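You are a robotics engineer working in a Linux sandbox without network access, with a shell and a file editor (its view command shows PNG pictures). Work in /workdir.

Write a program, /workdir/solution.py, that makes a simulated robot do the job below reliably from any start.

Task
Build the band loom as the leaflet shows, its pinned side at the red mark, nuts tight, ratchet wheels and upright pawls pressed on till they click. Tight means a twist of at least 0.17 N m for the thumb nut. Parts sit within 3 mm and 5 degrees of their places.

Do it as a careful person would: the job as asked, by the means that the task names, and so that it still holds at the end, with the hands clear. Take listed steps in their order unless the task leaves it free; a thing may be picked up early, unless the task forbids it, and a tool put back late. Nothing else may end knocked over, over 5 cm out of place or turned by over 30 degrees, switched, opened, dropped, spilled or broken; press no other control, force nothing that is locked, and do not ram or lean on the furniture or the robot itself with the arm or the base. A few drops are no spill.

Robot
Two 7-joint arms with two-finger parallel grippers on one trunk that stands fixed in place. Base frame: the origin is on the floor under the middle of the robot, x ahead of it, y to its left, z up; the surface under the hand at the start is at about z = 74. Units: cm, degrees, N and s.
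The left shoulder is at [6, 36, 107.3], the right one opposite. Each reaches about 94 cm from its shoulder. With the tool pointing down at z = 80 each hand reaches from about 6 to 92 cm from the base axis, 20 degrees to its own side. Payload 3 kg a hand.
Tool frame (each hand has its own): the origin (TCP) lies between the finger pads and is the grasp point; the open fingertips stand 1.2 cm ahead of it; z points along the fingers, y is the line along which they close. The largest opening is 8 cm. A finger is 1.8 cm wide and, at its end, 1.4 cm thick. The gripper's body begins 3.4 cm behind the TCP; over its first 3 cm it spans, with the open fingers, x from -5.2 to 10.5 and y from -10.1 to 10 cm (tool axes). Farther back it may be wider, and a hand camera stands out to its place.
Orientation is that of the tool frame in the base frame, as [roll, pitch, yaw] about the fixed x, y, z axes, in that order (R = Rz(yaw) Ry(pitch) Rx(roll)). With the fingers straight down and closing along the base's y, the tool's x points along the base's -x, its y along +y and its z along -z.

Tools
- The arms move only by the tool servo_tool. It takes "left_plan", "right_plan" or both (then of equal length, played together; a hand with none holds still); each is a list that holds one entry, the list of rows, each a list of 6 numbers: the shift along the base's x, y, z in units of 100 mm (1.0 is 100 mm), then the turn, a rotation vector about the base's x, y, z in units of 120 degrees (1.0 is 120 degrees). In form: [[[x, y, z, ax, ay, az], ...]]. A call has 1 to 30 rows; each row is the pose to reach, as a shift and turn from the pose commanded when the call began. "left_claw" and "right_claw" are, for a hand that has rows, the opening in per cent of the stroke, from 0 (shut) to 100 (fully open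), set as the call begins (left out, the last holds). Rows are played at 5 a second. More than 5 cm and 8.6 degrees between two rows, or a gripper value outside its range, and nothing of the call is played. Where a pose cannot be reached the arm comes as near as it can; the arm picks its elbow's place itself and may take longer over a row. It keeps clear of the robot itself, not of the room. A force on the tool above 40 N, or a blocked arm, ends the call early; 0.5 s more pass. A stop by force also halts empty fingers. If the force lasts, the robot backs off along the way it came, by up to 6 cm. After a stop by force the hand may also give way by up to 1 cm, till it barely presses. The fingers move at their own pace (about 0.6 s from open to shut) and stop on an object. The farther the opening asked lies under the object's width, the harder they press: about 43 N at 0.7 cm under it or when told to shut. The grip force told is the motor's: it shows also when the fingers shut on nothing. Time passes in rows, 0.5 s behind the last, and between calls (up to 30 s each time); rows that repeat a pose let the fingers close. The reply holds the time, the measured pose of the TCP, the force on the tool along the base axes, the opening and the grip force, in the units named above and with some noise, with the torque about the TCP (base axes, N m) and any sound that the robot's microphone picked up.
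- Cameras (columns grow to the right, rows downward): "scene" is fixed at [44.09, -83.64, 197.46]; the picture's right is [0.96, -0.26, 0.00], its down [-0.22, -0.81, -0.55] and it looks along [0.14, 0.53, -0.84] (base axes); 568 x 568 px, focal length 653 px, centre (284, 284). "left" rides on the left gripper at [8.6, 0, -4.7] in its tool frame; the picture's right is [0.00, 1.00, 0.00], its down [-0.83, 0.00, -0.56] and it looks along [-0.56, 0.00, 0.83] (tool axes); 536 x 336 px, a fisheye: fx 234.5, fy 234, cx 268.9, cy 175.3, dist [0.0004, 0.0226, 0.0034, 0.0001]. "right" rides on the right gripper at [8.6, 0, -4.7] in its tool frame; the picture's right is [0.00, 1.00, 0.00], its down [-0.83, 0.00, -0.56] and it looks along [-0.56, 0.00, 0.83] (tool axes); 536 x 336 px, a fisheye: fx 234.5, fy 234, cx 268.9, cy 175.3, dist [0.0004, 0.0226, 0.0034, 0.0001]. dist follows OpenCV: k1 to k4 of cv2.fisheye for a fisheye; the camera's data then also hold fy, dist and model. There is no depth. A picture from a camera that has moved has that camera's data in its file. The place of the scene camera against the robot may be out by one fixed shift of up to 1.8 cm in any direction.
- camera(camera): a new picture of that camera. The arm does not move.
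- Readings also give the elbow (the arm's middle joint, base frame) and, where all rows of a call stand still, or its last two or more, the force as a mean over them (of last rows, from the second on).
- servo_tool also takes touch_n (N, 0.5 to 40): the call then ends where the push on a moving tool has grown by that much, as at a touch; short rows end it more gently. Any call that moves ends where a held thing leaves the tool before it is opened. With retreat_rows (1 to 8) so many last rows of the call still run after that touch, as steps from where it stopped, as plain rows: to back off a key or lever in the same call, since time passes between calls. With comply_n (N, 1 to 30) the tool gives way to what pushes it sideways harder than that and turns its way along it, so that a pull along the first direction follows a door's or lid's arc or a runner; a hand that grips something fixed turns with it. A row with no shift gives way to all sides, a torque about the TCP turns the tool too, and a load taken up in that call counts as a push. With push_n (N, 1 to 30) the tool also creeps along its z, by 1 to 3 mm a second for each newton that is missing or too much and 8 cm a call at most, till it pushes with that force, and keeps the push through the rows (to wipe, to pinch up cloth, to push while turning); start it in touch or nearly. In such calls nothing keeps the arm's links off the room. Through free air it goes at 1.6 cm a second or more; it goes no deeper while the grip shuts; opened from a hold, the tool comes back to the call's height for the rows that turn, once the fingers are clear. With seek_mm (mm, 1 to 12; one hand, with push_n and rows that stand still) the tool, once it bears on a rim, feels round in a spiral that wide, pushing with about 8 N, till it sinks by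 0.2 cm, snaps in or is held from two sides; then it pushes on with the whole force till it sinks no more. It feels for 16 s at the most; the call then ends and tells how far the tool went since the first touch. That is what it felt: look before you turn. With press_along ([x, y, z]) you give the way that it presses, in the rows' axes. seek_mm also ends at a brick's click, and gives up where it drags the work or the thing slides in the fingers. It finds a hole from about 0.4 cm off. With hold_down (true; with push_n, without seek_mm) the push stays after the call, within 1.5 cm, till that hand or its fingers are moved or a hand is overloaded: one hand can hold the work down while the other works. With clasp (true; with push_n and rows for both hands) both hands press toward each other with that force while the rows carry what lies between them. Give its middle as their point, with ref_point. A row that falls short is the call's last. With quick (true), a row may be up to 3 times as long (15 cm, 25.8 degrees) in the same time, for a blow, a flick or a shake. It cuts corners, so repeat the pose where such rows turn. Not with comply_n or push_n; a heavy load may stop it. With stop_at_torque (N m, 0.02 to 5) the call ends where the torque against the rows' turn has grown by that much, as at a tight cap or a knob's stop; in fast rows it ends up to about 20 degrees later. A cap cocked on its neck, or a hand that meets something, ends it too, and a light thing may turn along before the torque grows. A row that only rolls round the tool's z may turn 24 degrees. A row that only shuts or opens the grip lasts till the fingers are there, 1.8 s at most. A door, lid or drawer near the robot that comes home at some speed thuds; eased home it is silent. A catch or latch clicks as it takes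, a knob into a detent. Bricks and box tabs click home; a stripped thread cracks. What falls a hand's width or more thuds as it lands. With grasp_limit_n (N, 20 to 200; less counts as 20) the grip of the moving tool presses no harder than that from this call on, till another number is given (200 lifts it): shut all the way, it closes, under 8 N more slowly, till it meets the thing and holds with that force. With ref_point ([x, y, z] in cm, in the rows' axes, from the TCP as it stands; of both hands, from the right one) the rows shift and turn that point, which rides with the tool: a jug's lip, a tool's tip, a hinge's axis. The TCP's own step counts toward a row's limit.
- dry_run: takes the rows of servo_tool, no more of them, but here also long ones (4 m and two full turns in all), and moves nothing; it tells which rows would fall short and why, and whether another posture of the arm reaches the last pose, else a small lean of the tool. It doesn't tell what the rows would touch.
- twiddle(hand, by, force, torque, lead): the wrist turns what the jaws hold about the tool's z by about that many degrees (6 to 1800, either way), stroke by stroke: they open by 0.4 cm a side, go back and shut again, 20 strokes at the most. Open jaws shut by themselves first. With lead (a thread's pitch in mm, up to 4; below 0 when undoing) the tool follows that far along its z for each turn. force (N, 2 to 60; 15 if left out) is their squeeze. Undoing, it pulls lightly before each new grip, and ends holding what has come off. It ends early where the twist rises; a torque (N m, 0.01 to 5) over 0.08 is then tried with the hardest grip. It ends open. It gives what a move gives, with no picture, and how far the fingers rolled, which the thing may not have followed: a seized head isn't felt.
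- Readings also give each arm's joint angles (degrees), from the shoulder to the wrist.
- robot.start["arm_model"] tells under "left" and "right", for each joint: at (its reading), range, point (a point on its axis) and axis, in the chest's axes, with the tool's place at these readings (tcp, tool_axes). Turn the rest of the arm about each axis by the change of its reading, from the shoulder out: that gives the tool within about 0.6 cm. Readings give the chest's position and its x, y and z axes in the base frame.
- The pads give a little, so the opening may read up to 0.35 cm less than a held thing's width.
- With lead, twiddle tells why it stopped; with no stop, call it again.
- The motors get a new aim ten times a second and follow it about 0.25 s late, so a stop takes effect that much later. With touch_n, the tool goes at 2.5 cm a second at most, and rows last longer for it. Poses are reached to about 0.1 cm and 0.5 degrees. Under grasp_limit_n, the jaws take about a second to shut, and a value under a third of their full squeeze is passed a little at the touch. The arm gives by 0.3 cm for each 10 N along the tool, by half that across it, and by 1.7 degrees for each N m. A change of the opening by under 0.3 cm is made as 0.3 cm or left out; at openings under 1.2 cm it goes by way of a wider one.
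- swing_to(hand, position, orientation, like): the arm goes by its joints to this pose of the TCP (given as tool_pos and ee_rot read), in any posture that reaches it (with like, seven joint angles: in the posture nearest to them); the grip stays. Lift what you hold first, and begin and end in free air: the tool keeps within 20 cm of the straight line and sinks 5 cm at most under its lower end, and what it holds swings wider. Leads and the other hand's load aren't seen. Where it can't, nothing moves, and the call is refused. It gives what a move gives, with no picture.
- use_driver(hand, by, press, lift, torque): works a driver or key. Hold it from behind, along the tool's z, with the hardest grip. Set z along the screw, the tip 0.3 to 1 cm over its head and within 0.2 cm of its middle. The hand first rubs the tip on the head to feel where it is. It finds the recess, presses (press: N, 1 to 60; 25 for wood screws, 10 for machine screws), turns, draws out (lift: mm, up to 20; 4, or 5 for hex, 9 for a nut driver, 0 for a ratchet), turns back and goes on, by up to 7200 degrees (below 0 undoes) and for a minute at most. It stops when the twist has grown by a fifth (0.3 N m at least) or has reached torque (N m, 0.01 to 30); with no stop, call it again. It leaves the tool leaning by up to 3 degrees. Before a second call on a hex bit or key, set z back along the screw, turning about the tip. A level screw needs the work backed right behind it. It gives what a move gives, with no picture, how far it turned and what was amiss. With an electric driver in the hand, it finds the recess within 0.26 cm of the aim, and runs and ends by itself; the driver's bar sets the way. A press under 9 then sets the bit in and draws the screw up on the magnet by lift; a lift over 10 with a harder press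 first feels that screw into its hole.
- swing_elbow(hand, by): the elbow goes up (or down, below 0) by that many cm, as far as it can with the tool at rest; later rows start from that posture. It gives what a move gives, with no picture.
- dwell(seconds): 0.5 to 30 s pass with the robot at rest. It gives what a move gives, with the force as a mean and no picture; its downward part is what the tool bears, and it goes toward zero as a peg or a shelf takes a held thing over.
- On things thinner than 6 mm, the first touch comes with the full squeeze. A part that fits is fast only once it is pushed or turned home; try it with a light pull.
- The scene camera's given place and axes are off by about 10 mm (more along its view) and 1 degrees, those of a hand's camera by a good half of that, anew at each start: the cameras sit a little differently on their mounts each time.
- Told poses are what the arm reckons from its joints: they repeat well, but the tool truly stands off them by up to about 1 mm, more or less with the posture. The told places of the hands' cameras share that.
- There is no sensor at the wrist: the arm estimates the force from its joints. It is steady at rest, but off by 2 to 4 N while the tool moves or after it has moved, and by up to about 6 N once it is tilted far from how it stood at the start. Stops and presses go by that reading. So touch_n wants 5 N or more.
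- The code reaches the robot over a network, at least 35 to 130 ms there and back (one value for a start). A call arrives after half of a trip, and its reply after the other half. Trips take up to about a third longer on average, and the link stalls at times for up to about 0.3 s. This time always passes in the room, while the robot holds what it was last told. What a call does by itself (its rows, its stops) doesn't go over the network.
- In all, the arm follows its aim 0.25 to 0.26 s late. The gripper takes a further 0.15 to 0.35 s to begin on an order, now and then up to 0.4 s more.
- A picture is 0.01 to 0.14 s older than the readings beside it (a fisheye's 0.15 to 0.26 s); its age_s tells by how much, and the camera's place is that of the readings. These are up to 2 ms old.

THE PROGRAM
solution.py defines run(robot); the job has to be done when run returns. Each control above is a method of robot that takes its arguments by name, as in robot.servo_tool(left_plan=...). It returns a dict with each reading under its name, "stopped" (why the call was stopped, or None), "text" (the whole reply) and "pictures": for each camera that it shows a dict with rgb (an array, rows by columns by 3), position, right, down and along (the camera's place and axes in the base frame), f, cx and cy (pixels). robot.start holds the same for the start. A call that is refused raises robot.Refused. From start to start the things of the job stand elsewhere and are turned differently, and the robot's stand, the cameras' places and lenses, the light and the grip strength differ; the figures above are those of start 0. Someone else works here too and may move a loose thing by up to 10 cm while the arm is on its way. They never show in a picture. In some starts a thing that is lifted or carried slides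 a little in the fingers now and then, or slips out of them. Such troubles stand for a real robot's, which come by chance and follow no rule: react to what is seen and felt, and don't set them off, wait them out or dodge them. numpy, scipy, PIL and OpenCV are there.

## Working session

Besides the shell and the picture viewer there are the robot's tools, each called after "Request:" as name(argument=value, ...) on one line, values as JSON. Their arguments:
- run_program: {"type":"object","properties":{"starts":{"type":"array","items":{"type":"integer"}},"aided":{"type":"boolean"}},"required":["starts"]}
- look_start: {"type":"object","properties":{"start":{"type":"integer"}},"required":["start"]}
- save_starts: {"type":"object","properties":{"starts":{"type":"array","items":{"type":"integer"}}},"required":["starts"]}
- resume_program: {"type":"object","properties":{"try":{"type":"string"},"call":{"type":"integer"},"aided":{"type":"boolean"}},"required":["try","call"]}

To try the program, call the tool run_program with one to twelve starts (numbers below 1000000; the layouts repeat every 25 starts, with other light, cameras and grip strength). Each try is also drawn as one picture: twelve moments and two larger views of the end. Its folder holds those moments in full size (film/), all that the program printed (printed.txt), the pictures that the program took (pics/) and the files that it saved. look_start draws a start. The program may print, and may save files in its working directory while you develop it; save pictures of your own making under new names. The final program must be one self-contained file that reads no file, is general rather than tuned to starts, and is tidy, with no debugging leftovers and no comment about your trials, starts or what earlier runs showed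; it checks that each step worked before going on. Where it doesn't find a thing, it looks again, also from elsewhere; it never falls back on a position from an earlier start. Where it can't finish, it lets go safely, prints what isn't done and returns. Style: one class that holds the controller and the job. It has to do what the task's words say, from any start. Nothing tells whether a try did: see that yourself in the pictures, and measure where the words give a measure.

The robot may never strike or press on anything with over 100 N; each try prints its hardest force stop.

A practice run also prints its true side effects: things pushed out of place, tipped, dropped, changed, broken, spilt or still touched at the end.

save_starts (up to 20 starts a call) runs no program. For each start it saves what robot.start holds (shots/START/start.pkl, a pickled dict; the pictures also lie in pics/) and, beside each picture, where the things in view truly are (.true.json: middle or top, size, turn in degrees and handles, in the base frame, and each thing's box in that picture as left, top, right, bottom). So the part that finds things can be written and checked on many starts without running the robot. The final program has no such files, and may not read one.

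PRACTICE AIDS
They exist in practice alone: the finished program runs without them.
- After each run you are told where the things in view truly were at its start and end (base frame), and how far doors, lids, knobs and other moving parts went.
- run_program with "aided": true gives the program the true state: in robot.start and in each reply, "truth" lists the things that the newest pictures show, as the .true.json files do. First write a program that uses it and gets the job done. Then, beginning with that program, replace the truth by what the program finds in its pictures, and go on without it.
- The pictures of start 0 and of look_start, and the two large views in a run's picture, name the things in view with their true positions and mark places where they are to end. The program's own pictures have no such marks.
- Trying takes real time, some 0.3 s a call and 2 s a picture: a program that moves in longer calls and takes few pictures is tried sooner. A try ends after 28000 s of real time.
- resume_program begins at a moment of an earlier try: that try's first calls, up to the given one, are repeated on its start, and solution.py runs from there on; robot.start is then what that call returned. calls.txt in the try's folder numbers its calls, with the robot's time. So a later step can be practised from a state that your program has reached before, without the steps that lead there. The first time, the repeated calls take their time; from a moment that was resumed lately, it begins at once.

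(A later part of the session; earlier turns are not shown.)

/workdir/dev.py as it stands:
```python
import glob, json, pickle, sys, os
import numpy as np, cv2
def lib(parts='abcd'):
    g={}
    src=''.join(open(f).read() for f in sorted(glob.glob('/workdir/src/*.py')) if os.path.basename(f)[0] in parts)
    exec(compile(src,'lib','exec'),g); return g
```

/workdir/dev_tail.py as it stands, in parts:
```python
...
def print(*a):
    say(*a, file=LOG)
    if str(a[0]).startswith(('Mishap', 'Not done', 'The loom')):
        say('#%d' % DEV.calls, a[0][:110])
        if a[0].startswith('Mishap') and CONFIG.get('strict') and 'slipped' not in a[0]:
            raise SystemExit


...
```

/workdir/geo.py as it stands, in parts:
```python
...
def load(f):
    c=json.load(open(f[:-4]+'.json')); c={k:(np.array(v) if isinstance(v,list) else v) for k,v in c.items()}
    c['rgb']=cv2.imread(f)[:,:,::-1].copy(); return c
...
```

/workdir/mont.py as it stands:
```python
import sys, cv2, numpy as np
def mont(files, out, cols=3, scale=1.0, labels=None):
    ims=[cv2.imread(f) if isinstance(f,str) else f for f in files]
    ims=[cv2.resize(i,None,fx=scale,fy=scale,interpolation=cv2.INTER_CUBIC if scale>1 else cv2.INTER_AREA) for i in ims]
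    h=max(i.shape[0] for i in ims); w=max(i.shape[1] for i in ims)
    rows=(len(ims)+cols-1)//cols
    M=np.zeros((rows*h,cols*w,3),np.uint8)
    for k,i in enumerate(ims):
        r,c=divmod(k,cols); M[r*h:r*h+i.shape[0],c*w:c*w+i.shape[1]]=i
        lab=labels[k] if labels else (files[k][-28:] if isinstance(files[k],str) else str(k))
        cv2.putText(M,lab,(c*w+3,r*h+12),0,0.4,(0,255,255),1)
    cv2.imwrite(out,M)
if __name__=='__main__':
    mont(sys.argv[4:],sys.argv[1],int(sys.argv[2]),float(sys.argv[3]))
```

```bash
cd /workdir; python3 - <<'E'
import glob
from mont import mont
fs=[glob.glob(f'runs/030_start{s}/fit_{c}_*jpg')[0] for s,c in ((26,207),(45,197),(46,229),(48,184),(49,216),(49,222))]
mont(fs,'v/a.png',2,0.75)
E
```

```text
(no output)
```

View /workdir/v/a.png

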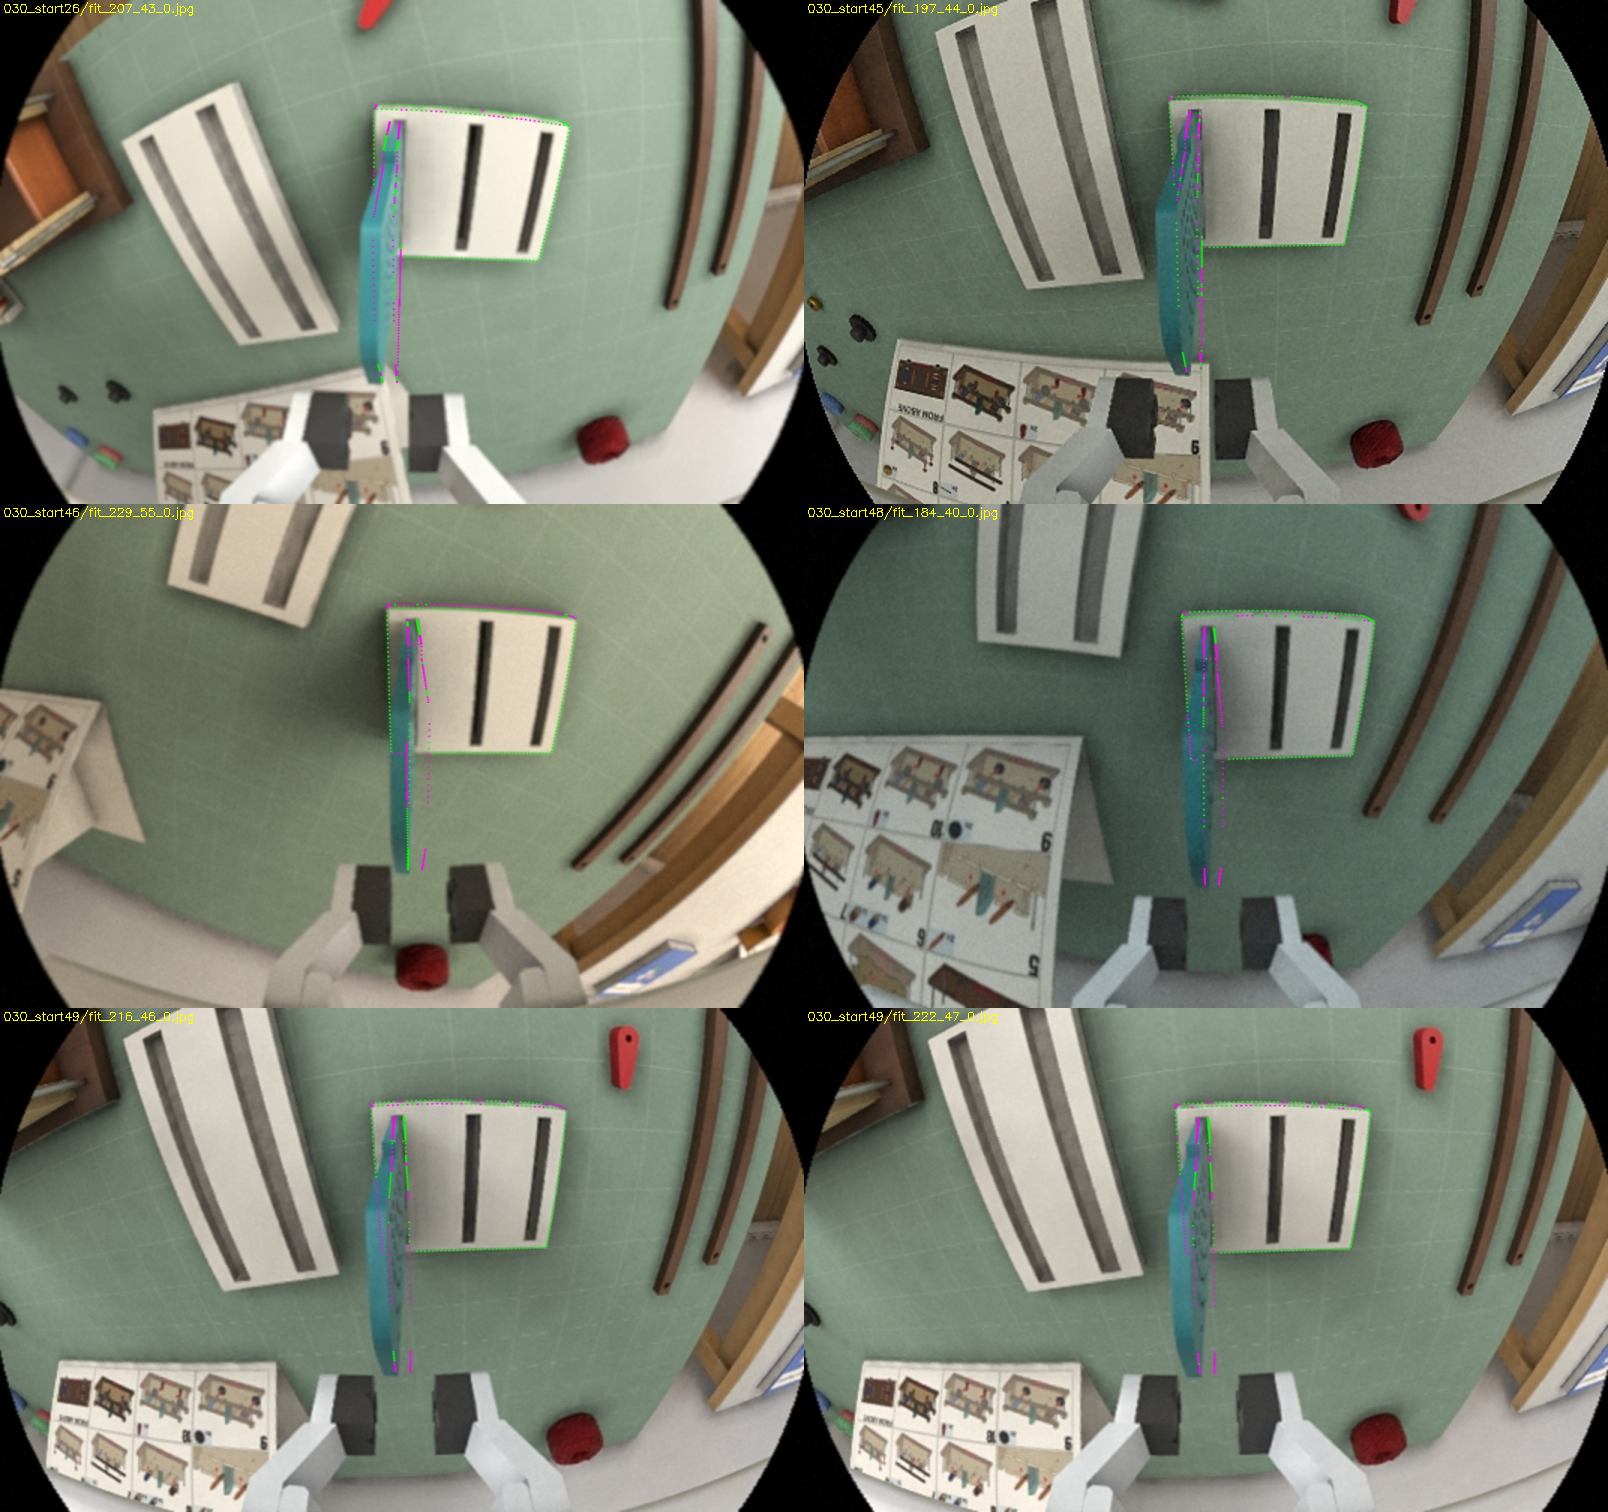

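```bash
cd /workdir && echo "--- 37"; grep -v colour runs/030_start37/log.txt | head -30 | cut -c1-200; echo "--- 38"; sed -n '/== 02/,$p' runs/030_start38/log.txt | grep -v colour | head -50 | cut -c1-200; echo "--- 40"; sed -n '/LOST/,$p' runs/030_start40/log.txt | grep -E "LOST|FIND|found|pick|Mishap|==" | head -40 | cut -c1-200; grep -B3 LOST runs/030_start40/log.txt runs/030_start39/log.txt | cut -c1-250
```

```text
--- 37
   #22 fit0 base share 0.91 n850 step [-0.37, 0.18, -0.01, -0.01, 0.02, 0.67]
   #22 fit1 base share 0.94 n1411 step [-0.03, -0.09, 0.01, -0.05, -0.03, 0.01]
== site: call 22 t=25 cpu=22
   pick rail left at [55.7, -14.8, 75.5] z[-0.0, -0.0, -1.0] cost 1.4 -> [72.0, 54.0, 74.0]
   #30 best2 of 1 rail share 0.97 n367 step [-0.06, -0.08, -0.07, -0.0, 0.02, 0.04]
   #35 servo_tool {} stop=stopped in row 8 (left hand): the held thing left the tool; the comman l p[56.6, -11.32, 93.02] F[0.6, -1.5, -0.8] w0.00
   #35 TEXT heard: thud | stopped in row 8 (left hand): the held thing left the tool; the commanded pose is now the measured one
   LOST rail at [56.6, -11.3, 91.5] from [55.8, -14.9, 74.0]
Mishap: the rail slipped from the fingers.
   FIND AGAIN base
   #67 best3 of 1 base share 0.92 n588 step [0.0, 0.03, -0.02, -0.02, -0.02, 0.04]
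   found base moved [0.0, -0.0, -0.0, -0.0, 0.0, 0.0]
== site: call 67 t=124 cpu=23
   pick rail left at [56.6, -11.3, 75.5] z[0.0, -0.0, -1.0] cost 1.5 -> [72.0, 54.0, 74.0]
   #74 best4 of 1 rail share 0.44 n144 step [-0.51, -0.22, 0.0, -0.0, 0.0, -6.0]
   FIND AGAIN rail
   #77 best5 of 1 rail share 0.69 n147 step [0.47, -0.25, -0.0, 0.01, -0.0, -0.9]
   found rail moved [1.1, -3.6, -0.0, 0.0, -0.0, 173.9]
Mishap: no rail could be taken.
   FIND AGAIN base
   #81 best6 of 1 base share 0.91 n581 step [0.02, 0.03, 0.01, -0.0, -0.01, -0.04]
   found base moved [0.0, -0.0, 0.0, -0.0, 0.0, -0.0]
== site: call 81 t=151 cpu=26
Mishap: no rail could be taken.
   FIND AGAIN base
   #85 best7 of 1 base share 0.93 n592 step [0.0, -0.03, -0.0, -0.02, -0.01, 0.01]
   found base moved [-0.0, -0.0, -0.0, -0.0, 0.0, 0.0]
== site: call 85 t=161 cpu=28
Mishap: no rail could be taken.
   FIND AGAIN base
--- 38
== 02: call 114 t=208 cpu=26
   step set in board
   pick board left at [74.8, 34.0, 78.9] z[0.54, 0.02, -0.84] cost 15.6 -> [78.0, -6.0, 74.0]
   #117 best22 of 1 board rack share 0.60 n243 step [0.01, 0.23, 0.01, -0.06, 0.03, 0.51]
   #125 fit23 held board share 0.94 n41 step [-0.14, 0.02, -0.03, 0.02, -0.11, 0.02]
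   #125 best24 of 1 held board share 0.93 n40 step [0.02, -0.01, -0.02, 0.01, -0.31, 0.07]
   #125 held board [-0.14, 0.02, -0.03, 0.02, -0.11, 0.02]
   pick board right at [78.0, -6.0, 78.9] z[0.0, 0.0, -1.0] cost 1.4 -> [59.6, -21.6, 76.1]
   #133 best25 of 1 board share 0.70 n76 step [-0.01, 0.28, 0.0, -0.01, 0.0, 1.19]
   #138 servo_tool {} stop=stopped in row 10 (right hand): the held thing left the tool; the comm r p[70.09, -12.69, 91.43] F[-1.7, -0.5, 1.6] w0.00
   #138 TEXT heard: thud | stopped in row 10 (right hand): the held thing left the tool; the commanded pose is now the measured one
   LOST board at [70.1, -12.6, 86.5] from [78.0, -5.7, 74.0]
Mishap: the board slipped from the fingers.
   FIND AGAIN base
   #170 best26 of 1 base share 0.83 n897 step [-0.01, 0.2, 0.02, 0.09, -0.04, 0.17]
   found base moved [0.2, 0.0, 0.0, -0.0, -0.1, 0.2]
== 02: call 170 t=310 cpu=32
   step set in board
   pick board left at [75.3, 29.3, 79.0] z[0.54, 0.03, -0.84] cost 15.7 -> [78.0, -6.0, 74.0]
   #174 best27 of 1 board rack share 0.64 n187 step [-0.16, 0.09, -0.05, 0.01, -0.04, -0.3]
   #182 fit28 held board share 0.90 n41 step [-0.01, -0.02, -0.15, 0.02, 0.12, 0.06]
   #182 best29 of 1 held board share 0.89 n40 step [0.07, 0.0, -0.04, 0.06, -1.52, 0.09]
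   #182 held board [-0.01, -0.02, -0.15, 0.02, 0.12, 0.06]
   pick board right at [78.0, -6.0, 78.9] z[0.0, 0.0, -1.0] cost 1.4 -> [59.8, -21.6, 76.1]
   #190 best30 of 1 board share 0.62 n68 step [0.07, 0.19, 0.0, -0.01, -0.01, 1.24]
   #197 fit31 held board share 0.66 n64 step [-0.02, 0.01, -0.07, -0.01, -0.09, 0.04]
   #197 best32 of 25 held board share 0.78 n80 step [0.2, -0.01, -0.01, 0.18, 0.75, -0.23]
   #197 best33 of 1 held board share 0.76 n81 step [0.04, -0.0, -0.11, 0.09, -0.74, -0.09]
   #197 held board [0.18, -0.0, -0.07, 0.18, 0.66, -0.18]
   #197 fit34 base share 0.90 n890 step [-0.01, -0.04, 0.04, -0.01, -0.02, -0.08]
   #198 lined up in 1: miss [0.04, -0.01, 0.002, 0.04, -0.135, 0.096]
   seated board off [-0.02, 0.01, -0.06]
   #204 fit35 base share 0.86 n768 step [-0.0, 0.01, -0.01, 0.02, -0.01, -0.02]
   #204 fit36 board share 0.80 n36 step [0.04, -0.13, 0.11, -0.43, 0.17, -1.62]
   #204 misfit board [0.04, -0.13, 0.11, -0.43, 0.17, -1.62] share 0.80
== 03: call 204 t=375 cpu=34
   step set in board
Mishap: no board could be taken.
   FIND AGAIN base
   #210 best37 of 1 base share 0.86 n929 step [0.03, 0.03, 0.0, 0.07, -0.07, 0.05]
   found base moved [0.0, -0.0, 0.0, -0.1, -0.1, 0.1]
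== 03: call 210 t=386 cpu=34
   step set in board
Mishap: no board could be taken.
   FIND AGAIN base
   #214 best38 of 1 base share 0.86 n923 step [-0.01, 0.0, 0.01, 0.06, -0.04, 0.0]
   found base moved [0.0, 0.0, 0.0, -0.0, -0.1, 0.0]
== 03: call 214 t=394 cpu=35
   step set in board
Mishap: no board could be taken.
--- 40
   LOST nut at [63.9, -52.0, 90.4] from [63.7, -62.8, 74.0]
Mishap: the nut slipped from the fingers.
   FIND AGAIN base
   found base moved [0.1, 0.0, -0.1, -0.1, 0.0, 0.1]
== 13: call 434 t=797 cpu=52
   pick nut right at [57.9, -49.5, 75.4] z[0.0, 0.0, -1.0] cost 1.2 -> [64.6, -24.5, 86.4]
== 14: call 451 t=827 cpu=53
== 15: call 497 t=912 cpu=54
   pick nut right at [57.4, -33.4, 75.5] z[-0.0, -0.0, -1.0] cost 1.2 -> [54.7, 5.4, 86.3]
== 16: call 514 t=941 cpu=54
== 17: call 561 t=1029 cpu=55
Mishap: no nut could be taken.
   FIND AGAIN base
   found base moved [0.1, 0.0, -0.0, -0.0, 0.0, 0.0]
== 17: call 568 t=1044 cpu=56
Mishap: no nut could be taken.
   FIND AGAIN base
   found base moved [-0.0, -0.0, 0.0, -0.0, 0.0, -0.0]
== 17: call 572 t=1053 cpu=56
Mishap: no nut could be taken.
   FIND AGAIN base
   found base moved [0.0, -0.0, -0.0, 0.0, -0.0, -0.0]
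== 17: call 576 t=1061 cpu=57
Mishap: no nut could be taken.
   FIND AGAIN base
   found base moved [-0.0, 0.0, -0.0, -0.0, -0.0, 0.0]
== 17: call 580 t=1069 cpu=57
Mishap: no nut could be taken.
== end: call 581 t=1073 cpu=58
runs/030_start40/log.txt-   #397 colour nut 0.89 n122
runs/030_start40/log.txt-   #402 servo_tool {} stop=stopped in row 9 (right hand): the held thing left the tool; the comma r p[63.89, -51.99, 91.89] F[2.2, -2.4, -0.3] w0.00
runs/030_start40/log.txt-   #402 TEXT heard: thud | stopped in row 9 (right hand): the held thing left the tool; the commanded pose is now the measured one
runs/030_start40/log.txt:   LOST nut at [63.9, -52.0, 90.4] from [63.7, -62.8, 74.0]
--
runs/030_start39/log.txt-   #131 best25 of 1 board share 0.93 n105 step [0.07, 0.24, -0.0, -0.01, -0.02, 0.01]
runs/030_start39/log.txt-   #131 colour board 0.60 n154
runs/030_start39/log.txt-   #135 servo_tool {} stop=stopped in row 4 (right hand): the held thing left the tool; the comma r p[78.07, -5.78, 81.38] F[0.4, -0.1, -1.2] w0.00
runs/030_start39/log.txt:   LOST board at [78.1, -5.8, 76.5] from [78.1, -5.8, 74.0]
```

```bash
cd /workdir && python3 - <<'E'
import glob
from mont import mont
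fs=sorted(glob.glob('runs/030_start40/drop_*_[0-7].jpg'))
print(fs)
mont(fs,'v/a.png',3,1.1)
E
```

```text
['runs/030_start40/drop_427_0.jpg', 'runs/030_start40/drop_427_1.jpg', 'runs/030_start40/drop_427_2.jpg', 'runs/030_start40/drop_427_3.jpg', 'runs/030_start40/drop_427_4.jpg', 'runs/030_start40/drop_427_5.jpg', 'runs/030_start40/drop_427_6.jpg', 'runs/030_start40/drop_427_7.jpg']
```

View /workdir/v/a.png

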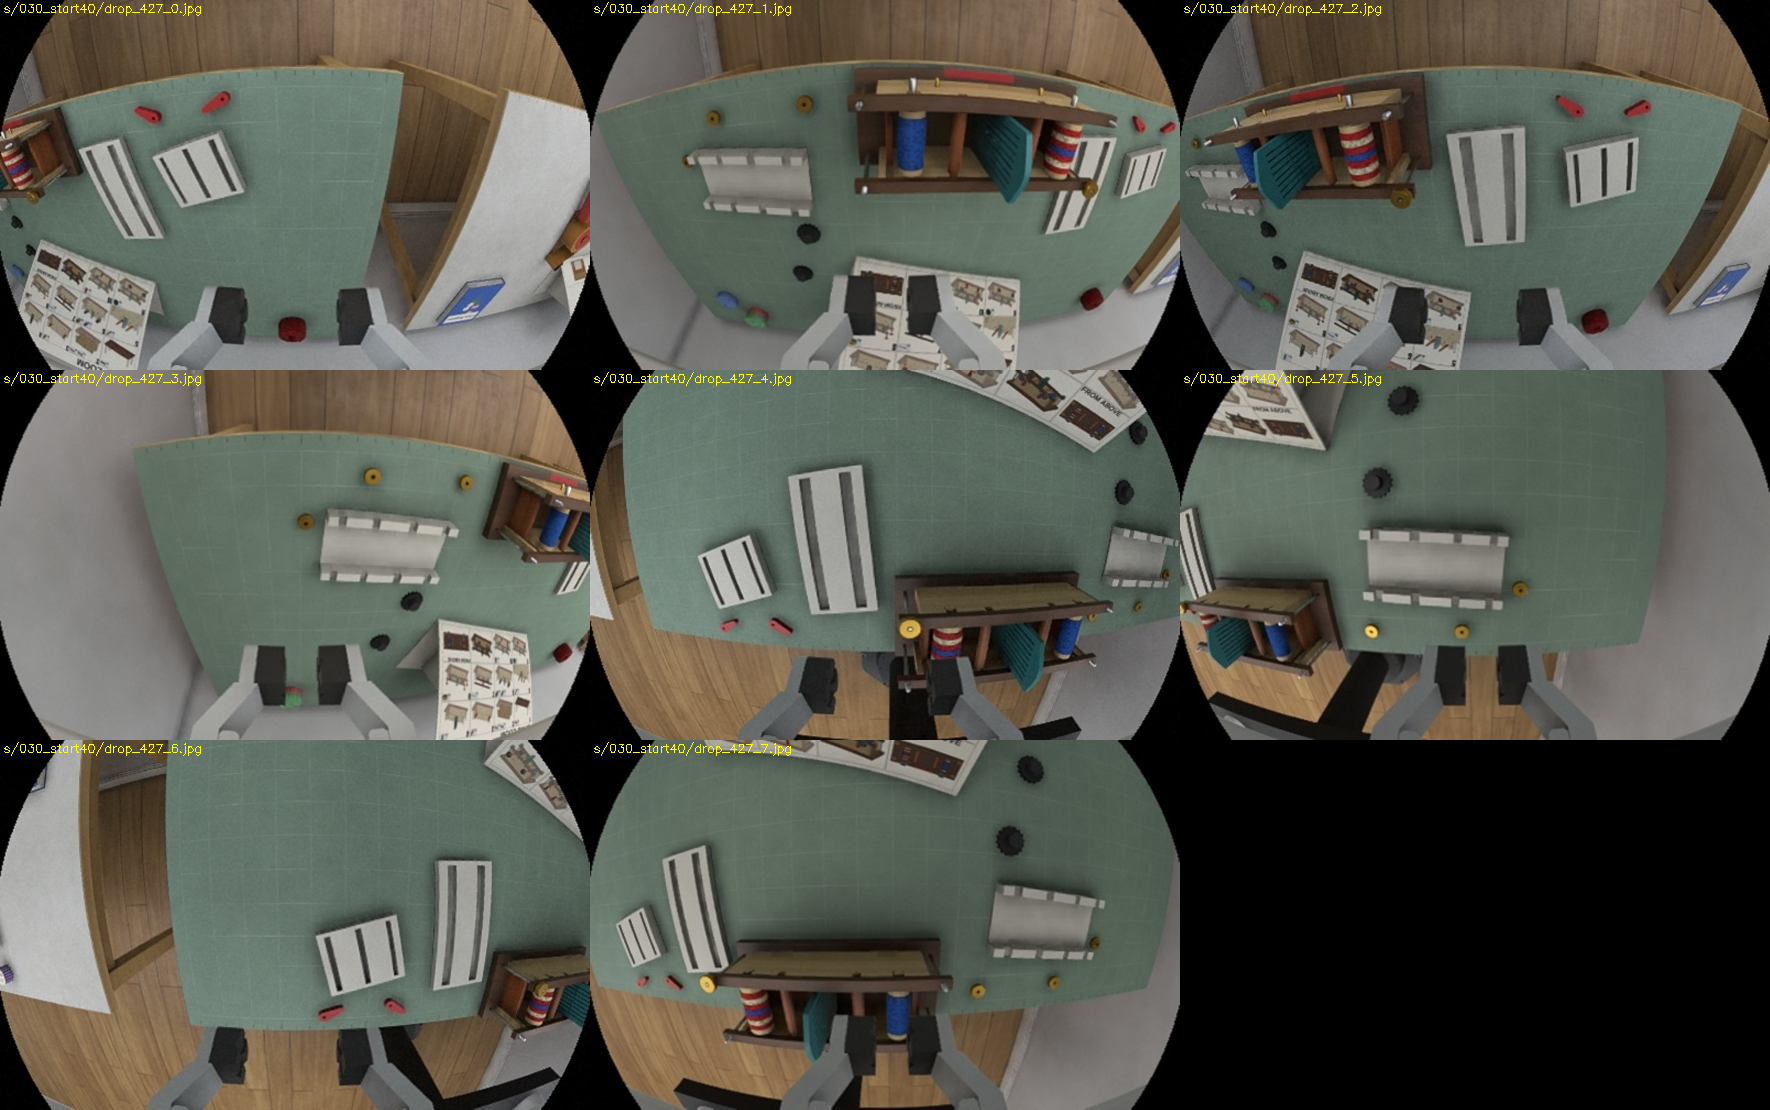

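```bash
cd /workdir && python3 - <<'E'
import dev,pickle,glob,sys
G=dev.lib('abcdefgh'); globals().update(G)
for f in ('runs/030_start27/ck_22.pkl','runs/030_start27/ck_end.pkl'):
    st,c=pickle.load(open(f,'rb'))
    print(c,st['readings']['right_joint angles'],st['readings']['right_tool_pos'],st['readings']['right_ee_rot'])
E
ls runs/030_start27 | grep -E "fit_7[0-4]"; sed -n '/== 02/,/== 04/p' runs/030_start46/log.txt | cut -c1-220 | grep -v colour; grep -h -A3 "pick board" runs/0{29,30}_*/log.txt | grep "best.* board share\|fit.* board share" | grep -v held | cut -c1-120
```

```text
771 [93.0, 97.6, -102.1, 131.1, 87.9, 104.6, 118.8] [53.77, -25.42, 93.7] [-179.6, 0.2, 23.7]
784 [49.6, 82.1, -105.2, 128.3, 74.4, 97.3, 103.7] [47.55, -62.13, 99.78] [-179.5, 0.0, -4.4]
fit_701_125.pkl
fit_701_125_0.jpg
fit_723_126.pkl
fit_723_126_0.jpg
fit_727_127.pkl
fit_727_127_0.jpg
fit_739_128.pkl
fit_739_128_0.jpg
fit_743_129.pkl
fit_743_129_0.jpg
== 02: call 125 t=233 cpu=28
   step set in board
   pick board left at [72.0, 40.4, 78.9] z[0.49, 0.24, -0.84] cost 15.8 -> [78.0, -6.0, 74.0]
   #129 best25 of 1 board rack share 0.67 n267 step [0.03, 0.1, 0.09, -0.01, -0.03, -0.44]
   #137 fit26 held board share 0.97 n42 step [-0.1, 0.02, -0.06, -0.0, 0.05, -0.03]
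   #137 best27 of 1 held board share 0.99 n45 step [0.05, -0.0, -0.04, -0.01, -0.63, 0.03]
   #137 held board [-0.1, 0.02, -0.06, -0.0, 0.05, -0.03]
   pick board right at [78.0, -6.0, 78.9] z[0.0, 0.0, -1.0] cost 1.4 -> [59.7, -16.8, 76.0]
   #145 best28 of 1 board share 0.89 n92 step [-0.02, 0.29, -0.01, 0.0, -0.01, 0.1]
   #152 fit29 held board share 0.85 n84 step [-0.07, 0.08, -0.02, 0.01, 0.03, -0.14]
   #152 best30 of 1 held board share 0.91 n88 step [0.03, 0.01, 0.08, 0.1, -1.24, -0.19]
   #152 held board [-0.07, 0.08, -0.02, 0.01, 0.03, -0.14]
   #152 fit31 base share 0.92 n939 step [-0.1, 0.09, 0.08, 0.02, -0.01, -0.0]
   #153 lined up in 1: miss [-0.017, -0.014, 0.068, -0.089, 0.191, 0.001]
   seated board off [-0.03, 0.05, -0.04]
   #159 fit32 base share 0.89 n997 step [-0.01, -0.01, 0.01, 0.07, 0.01, -0.09]
   #159 fit33 board share 1.00 n43 step [0.01, 0.05, -0.15, -0.55, -0.02, 1.31]
   #159 misfit board [0.01, 0.05, -0.15, -0.55, -0.02, 1.31] share 1.00
== 03: call 159 t=306 cpu=32
   step set in board
   pick board left at [74.2, 36.2, 79.0] z[0.52, 0.25, -0.82] cost 16.2 -> [78.0, -6.0, 74.0]
   #163 best34 of 1 board rack share 0.65 n194 step [-0.08, -0.17, -0.18, 0.01, -0.07, 0.46]
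   #171 fit35 held board share 0.90 n66 step [-0.09, 0.04, 0.05, -0.02, -0.07, 0.12]
   #171 best36 of 1 held board share 0.91 n69 step [-0.04, -0.0, 0.03, -0.05, 0.43, 0.0]
   #171 held board [-0.09, 0.04, 0.05, -0.02, -0.07, 0.12]
   pick board right at [78.0, -6.0, 78.9] z[0.0, 0.0, -1.0] cost 1.4 -> [59.8, 7.7, 76.0]
   #179 best37 of 1 board share 0.86 n90 step [-0.03, -0.05, 0.01, -0.01, -0.01, -0.4]
   #186 fit38 held board share 0.74 n72 step [0.09, 0.07, 0.03, 0.02, -0.04, -0.09]
   #186 best39 of 25 held board share 0.89 n85 step [0.02, 0.01, 0.3, 0.1, 4.02, -0.15]
   #186 best40 of 1 held board share 0.90 n85 step [-0.01, -0.01, 0.01, 0.12, -0.01, 0.17]
   #186 held board [0.12, 0.08, 0.34, 0.12, 3.97, -0.24] SLID
   #186 fit41 base share 0.93 n913 step [0.03, 0.02, 0.01, 0.0, -0.03, 0.03]
   #190 lined up in 4: miss [-0.049, -0.048, -0.009, -0.085, -0.032, -0.469]
   #191 servo_tool {'touch_n': 7} stop=stopped in row 8 (right hand): the force on the tool changed by as muc r p[60.04, 7.66, 89.08] F[0.8, 0.7, -0.5] w0.70
   #192 servo_tool {'seek_mm': 3, 'push_n': 8, 'press_along': [0.0009133748155477006, -0.0003138645763348181, -0.9999995336176282]} stop=stopped in row 3 (right hand): it sank and bears again, or is held fro r p[60.4, 7.
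   #192 TEXT the right tool went since the first touch: [0.24, -0.17, -0.57] | stopped in row 3 (right hand): it sank and bears again, or is held from two sides; the commanded pose is now the measured one
   #195 fit42 held board share 0.70 n65 step [-0.17, -0.01, 0.04, 0.0, -0.15, 0.01]
   #195 best43 of 25 held board share 0.95 n80 step [0.31, -0.0, -0.4, 0.01, -15.43, 0.09]
   #195 best44 of 1 held board share 0.93 n78 step [0.0, -0.0, 0.02, 0.04, 0.35, 0.06]
   #195 held board [0.14, -0.01, -0.36, 0.02, -15.58, 0.1] SLID
   #195 fit45 base share 0.92 n986 step [-0.02, -0.01, 0.01, 0.03, -0.03, 0.02]
Mishap: the board has slid in the fingers.
   #198 fit46 held board share 0.93 n78 step [-0.04, 0.0, 0.01, 0.01, -0.08, 0.09]
   #198 best47 of 1 held board share 0.97 n82 step [0.03, 0.0, -0.05, 0.03, -0.32, 0.01]
   #198 held board [-0.04, 0.0, 0.01, 0.01, -0.08, 0.09] SLID
   FIND AGAIN base
   #206 best48 of 1 base share 0.88 n929 step [0.04, 0.03, -0.01, 0.13, -0.05, -0.1]
   found base moved [0.0, -0.0, -0.0, -0.0, -0.1, -0.1]
== 03: call 206 t=407 cpu=35
   step set in board
   pick board right at [75.0, -6.0, 78.9] z[-0.0, 0.0, -1.0] cost 1.3 -> [59.9, 7.7, 76.0]
   #209 best49 of 1 board share 0.75 n78 step [-0.04, 0.16, -0.0, -0.0, -0.0, -1.17]
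   #216 fit50 held board share 0.87 n85 step [0.03, 0.04, -0.03, 0.04, -0.37, -0.15]
   #216 best51 of 1 held board share 0.94 n91 step [-0.03, 0.0, 0.06, 0.06, -0.82, -0.06]
   #216 held board [0.03, 0.04, -0.03, 0.04, -0.37, -0.15]
   #216 fit52 base share 0.94 n939 step [-0.01, -0.01, 0.04, 0.0, -0.01, 0.1]
   #219 lined up in 3: miss [-0.04, -0.009, -0.019, 0.042, -0.049, 0.139]
   seated board off [-0.04, 0.01, -0.07]
   #225 fit53 base share 0.88 n944 step [-0.03, 0.02, -0.04, 0.01, -0.0, 0.01]
   #225 fit54 board share 0.80 n36 step [-0.01, -0.14, -0.04, 0.01, 0.04, 0.99]
   #225 misfit board [-0.01, -0.14, -0.04, 0.01, 0.04, 0.99] share 0.80
== 04: call 225 t=444 cpu=36
   #143 fit27 board share 0.87 n95 step [0.09, 0.29, -0.0, 0.01, -0.01, 0.43]
   #179 fit36 board share 0.93 n101 step [0.11, 0.04, 0.01, 0.01, -0.01, -0.25]
   #149 fit28 board share 0.88 n96 step [0.01, 0.23, 0.01, 0.01, -0.0, 0.1]
   #183 fit37 board share 0.85 n93 step [-0.0, 0.31, -0.01, 0.01, 0.01, -0.14]
   #143 fit28 board share 0.87 n92 step [-0.07, 0.05, -0.01, -0.01, -0.01, -0.03]
   #176 fit47 board share 0.49 n52 step [-0.11, 0.61, -0.0, 0.01, -0.01, -0.27]
   #179 fit48 board share 0.76 n58 step [0.23, -0.09, -0.01, -0.01, 0.01, 0.12]
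   #182 fit49 board share 0.90 n95 step [0.02, 0.13, 0.0, -0.0, 0.0, -0.13]
   #152 fit27 board share 0.57 n45 step [-0.61, -0.22, -0.0, 0.01, 0.0, 0.68]
   #194 fit50 board share 0.72 n111 step [-0.69, -0.26, -0.01, -0.01, 0.01, 0.22]
   #150 best28 of 1 board share 0.94 n103 step [0.08, 0.11, 0.01, -0.01, 0.01, -0.38]
   #186 best37 of 1 board share 0.88 n96 step [0.09, 0.23, -0.0, 0.0, 0.02, 0.37]
   #176 best33 of 1 board share 0.88 n84 step [0.06, 0.05, 0.01, -0.01, -0.02, 0.28]
   #209 best42 of 1 board share 0.88 n125 step [0.11, 0.01, 0.02, -0.01, -0.01, 0.49]
   #147 best28 of 1 board share 0.77 n83 step [0.08, 0.13, -0.0, -0.0, 0.0, 0.36]
   #178 best37 of 1 board share 0.86 n93 step [0.11, 0.22, -0.01, -0.0, 0.02, 0.21]
   #146 best28 of 1 board share 0.95 n113 step [0.06, 0.14, -0.01, 0.01, -0.02, 0.04]
   #179 best37 of 1 board share 0.76 n122 step [0.02, 0.48, 0.0, -0.01, -0.03, 0.53]
   #133 best25 of 1 board share 0.70 n76 step [-0.01, 0.28, 0.0, -0.01, 0.0, 1.19]
   #190 best30 of 1 board share 0.62 n68 step [0.07, 0.19, 0.0, -0.01, -0.01, 1.24]
   #131 best25 of 1 board share 0.93 n105 step [0.07, 0.24, -0.0, -0.01, -0.02, 0.01]
   #170 best27 of 1 board share 0.86 n87 step [0.06, 0.48, -0.01, -0.01, -0.04, 1.81]
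   #204 best36 of 1 board share 0.94 n106 step [0.03, 0.14, -0.01, -0.01, -0.0, 0.32]
   #132 best25 of 1 board share 0.93 n102 step [0.1, 0.07, -0.01, -0.0, -0.01, 0.0]
   #166 best34 of 1 board share 0.92 n101 step [0.02, 0.18, 0.0, 0.0, -0.01, -0.42]
   #144 best28 of 1 board share 0.89 n80 step [0.07, 0.1, 0.01, 0.0, -0.01, 0.22]
   #179 best38 of 1 board share 0.91 n79 step [-0.04, 0.03, 0.0, -0.01, -0.01, 0.16]
   #145 best28 of 1 board share 0.89 n92 step [-0.02, 0.29, -0.01, 0.0, -0.01, 0.1]
   #179 best37 of 1 board share 0.86 n90 step [-0.03, -0.05, 0.01, -0.01, -0.01, -0.4]
   #209 best49 of 1 board share 0.75 n78 step [-0.04, 0.16, -0.0, -0.0, -0.0, -1.17]
   #129 best25 of 1 board share 0.83 n91 step [-0.0, 0.03, -0.01, -0.0, -0.01, 0.17]
   #164 best34 of 1 board share 0.82 n89 step [0.02, 0.1, -0.01, 0.0, -0.0, 0.01]
   #164 best31 of 1 board share 0.83 n88 step [-0.09, 0.47, -0.0, -0.0, -0.01, 0.12]
   #198 best40 of 1 board share 0.88 n94 step [0.04, 0.29, -0.0, 0.0, -0.0, -0.32]
```

```bash
cd /workdir && python3 - <<'E'
import glob
from mont import mont
g=lambda s,p: sorted(glob.glob(f'runs/030_start{s}/fit_{p}_*jpg'))
fs=g(35,172)[:1]+g(35,179)+g(35,186)[:1]+g(35,186)[-1:]+g(35,192)[1:2]+g(27,727)
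print(fs)
mont(fs,'v/a.png',2,0.8)
E
```

```text
['runs/030_start35/fit_172_35_0.jpg', 'runs/030_start35/fit_179_37_0.jpg', 'runs/030_start35/fit_186_38_0.jpg', 'runs/030_start35/fit_186_40_0.jpg', 'runs/030_start35/fit_192_42_0.jpg', 'runs/030_start27/fit_727_127_0.jpg']
```

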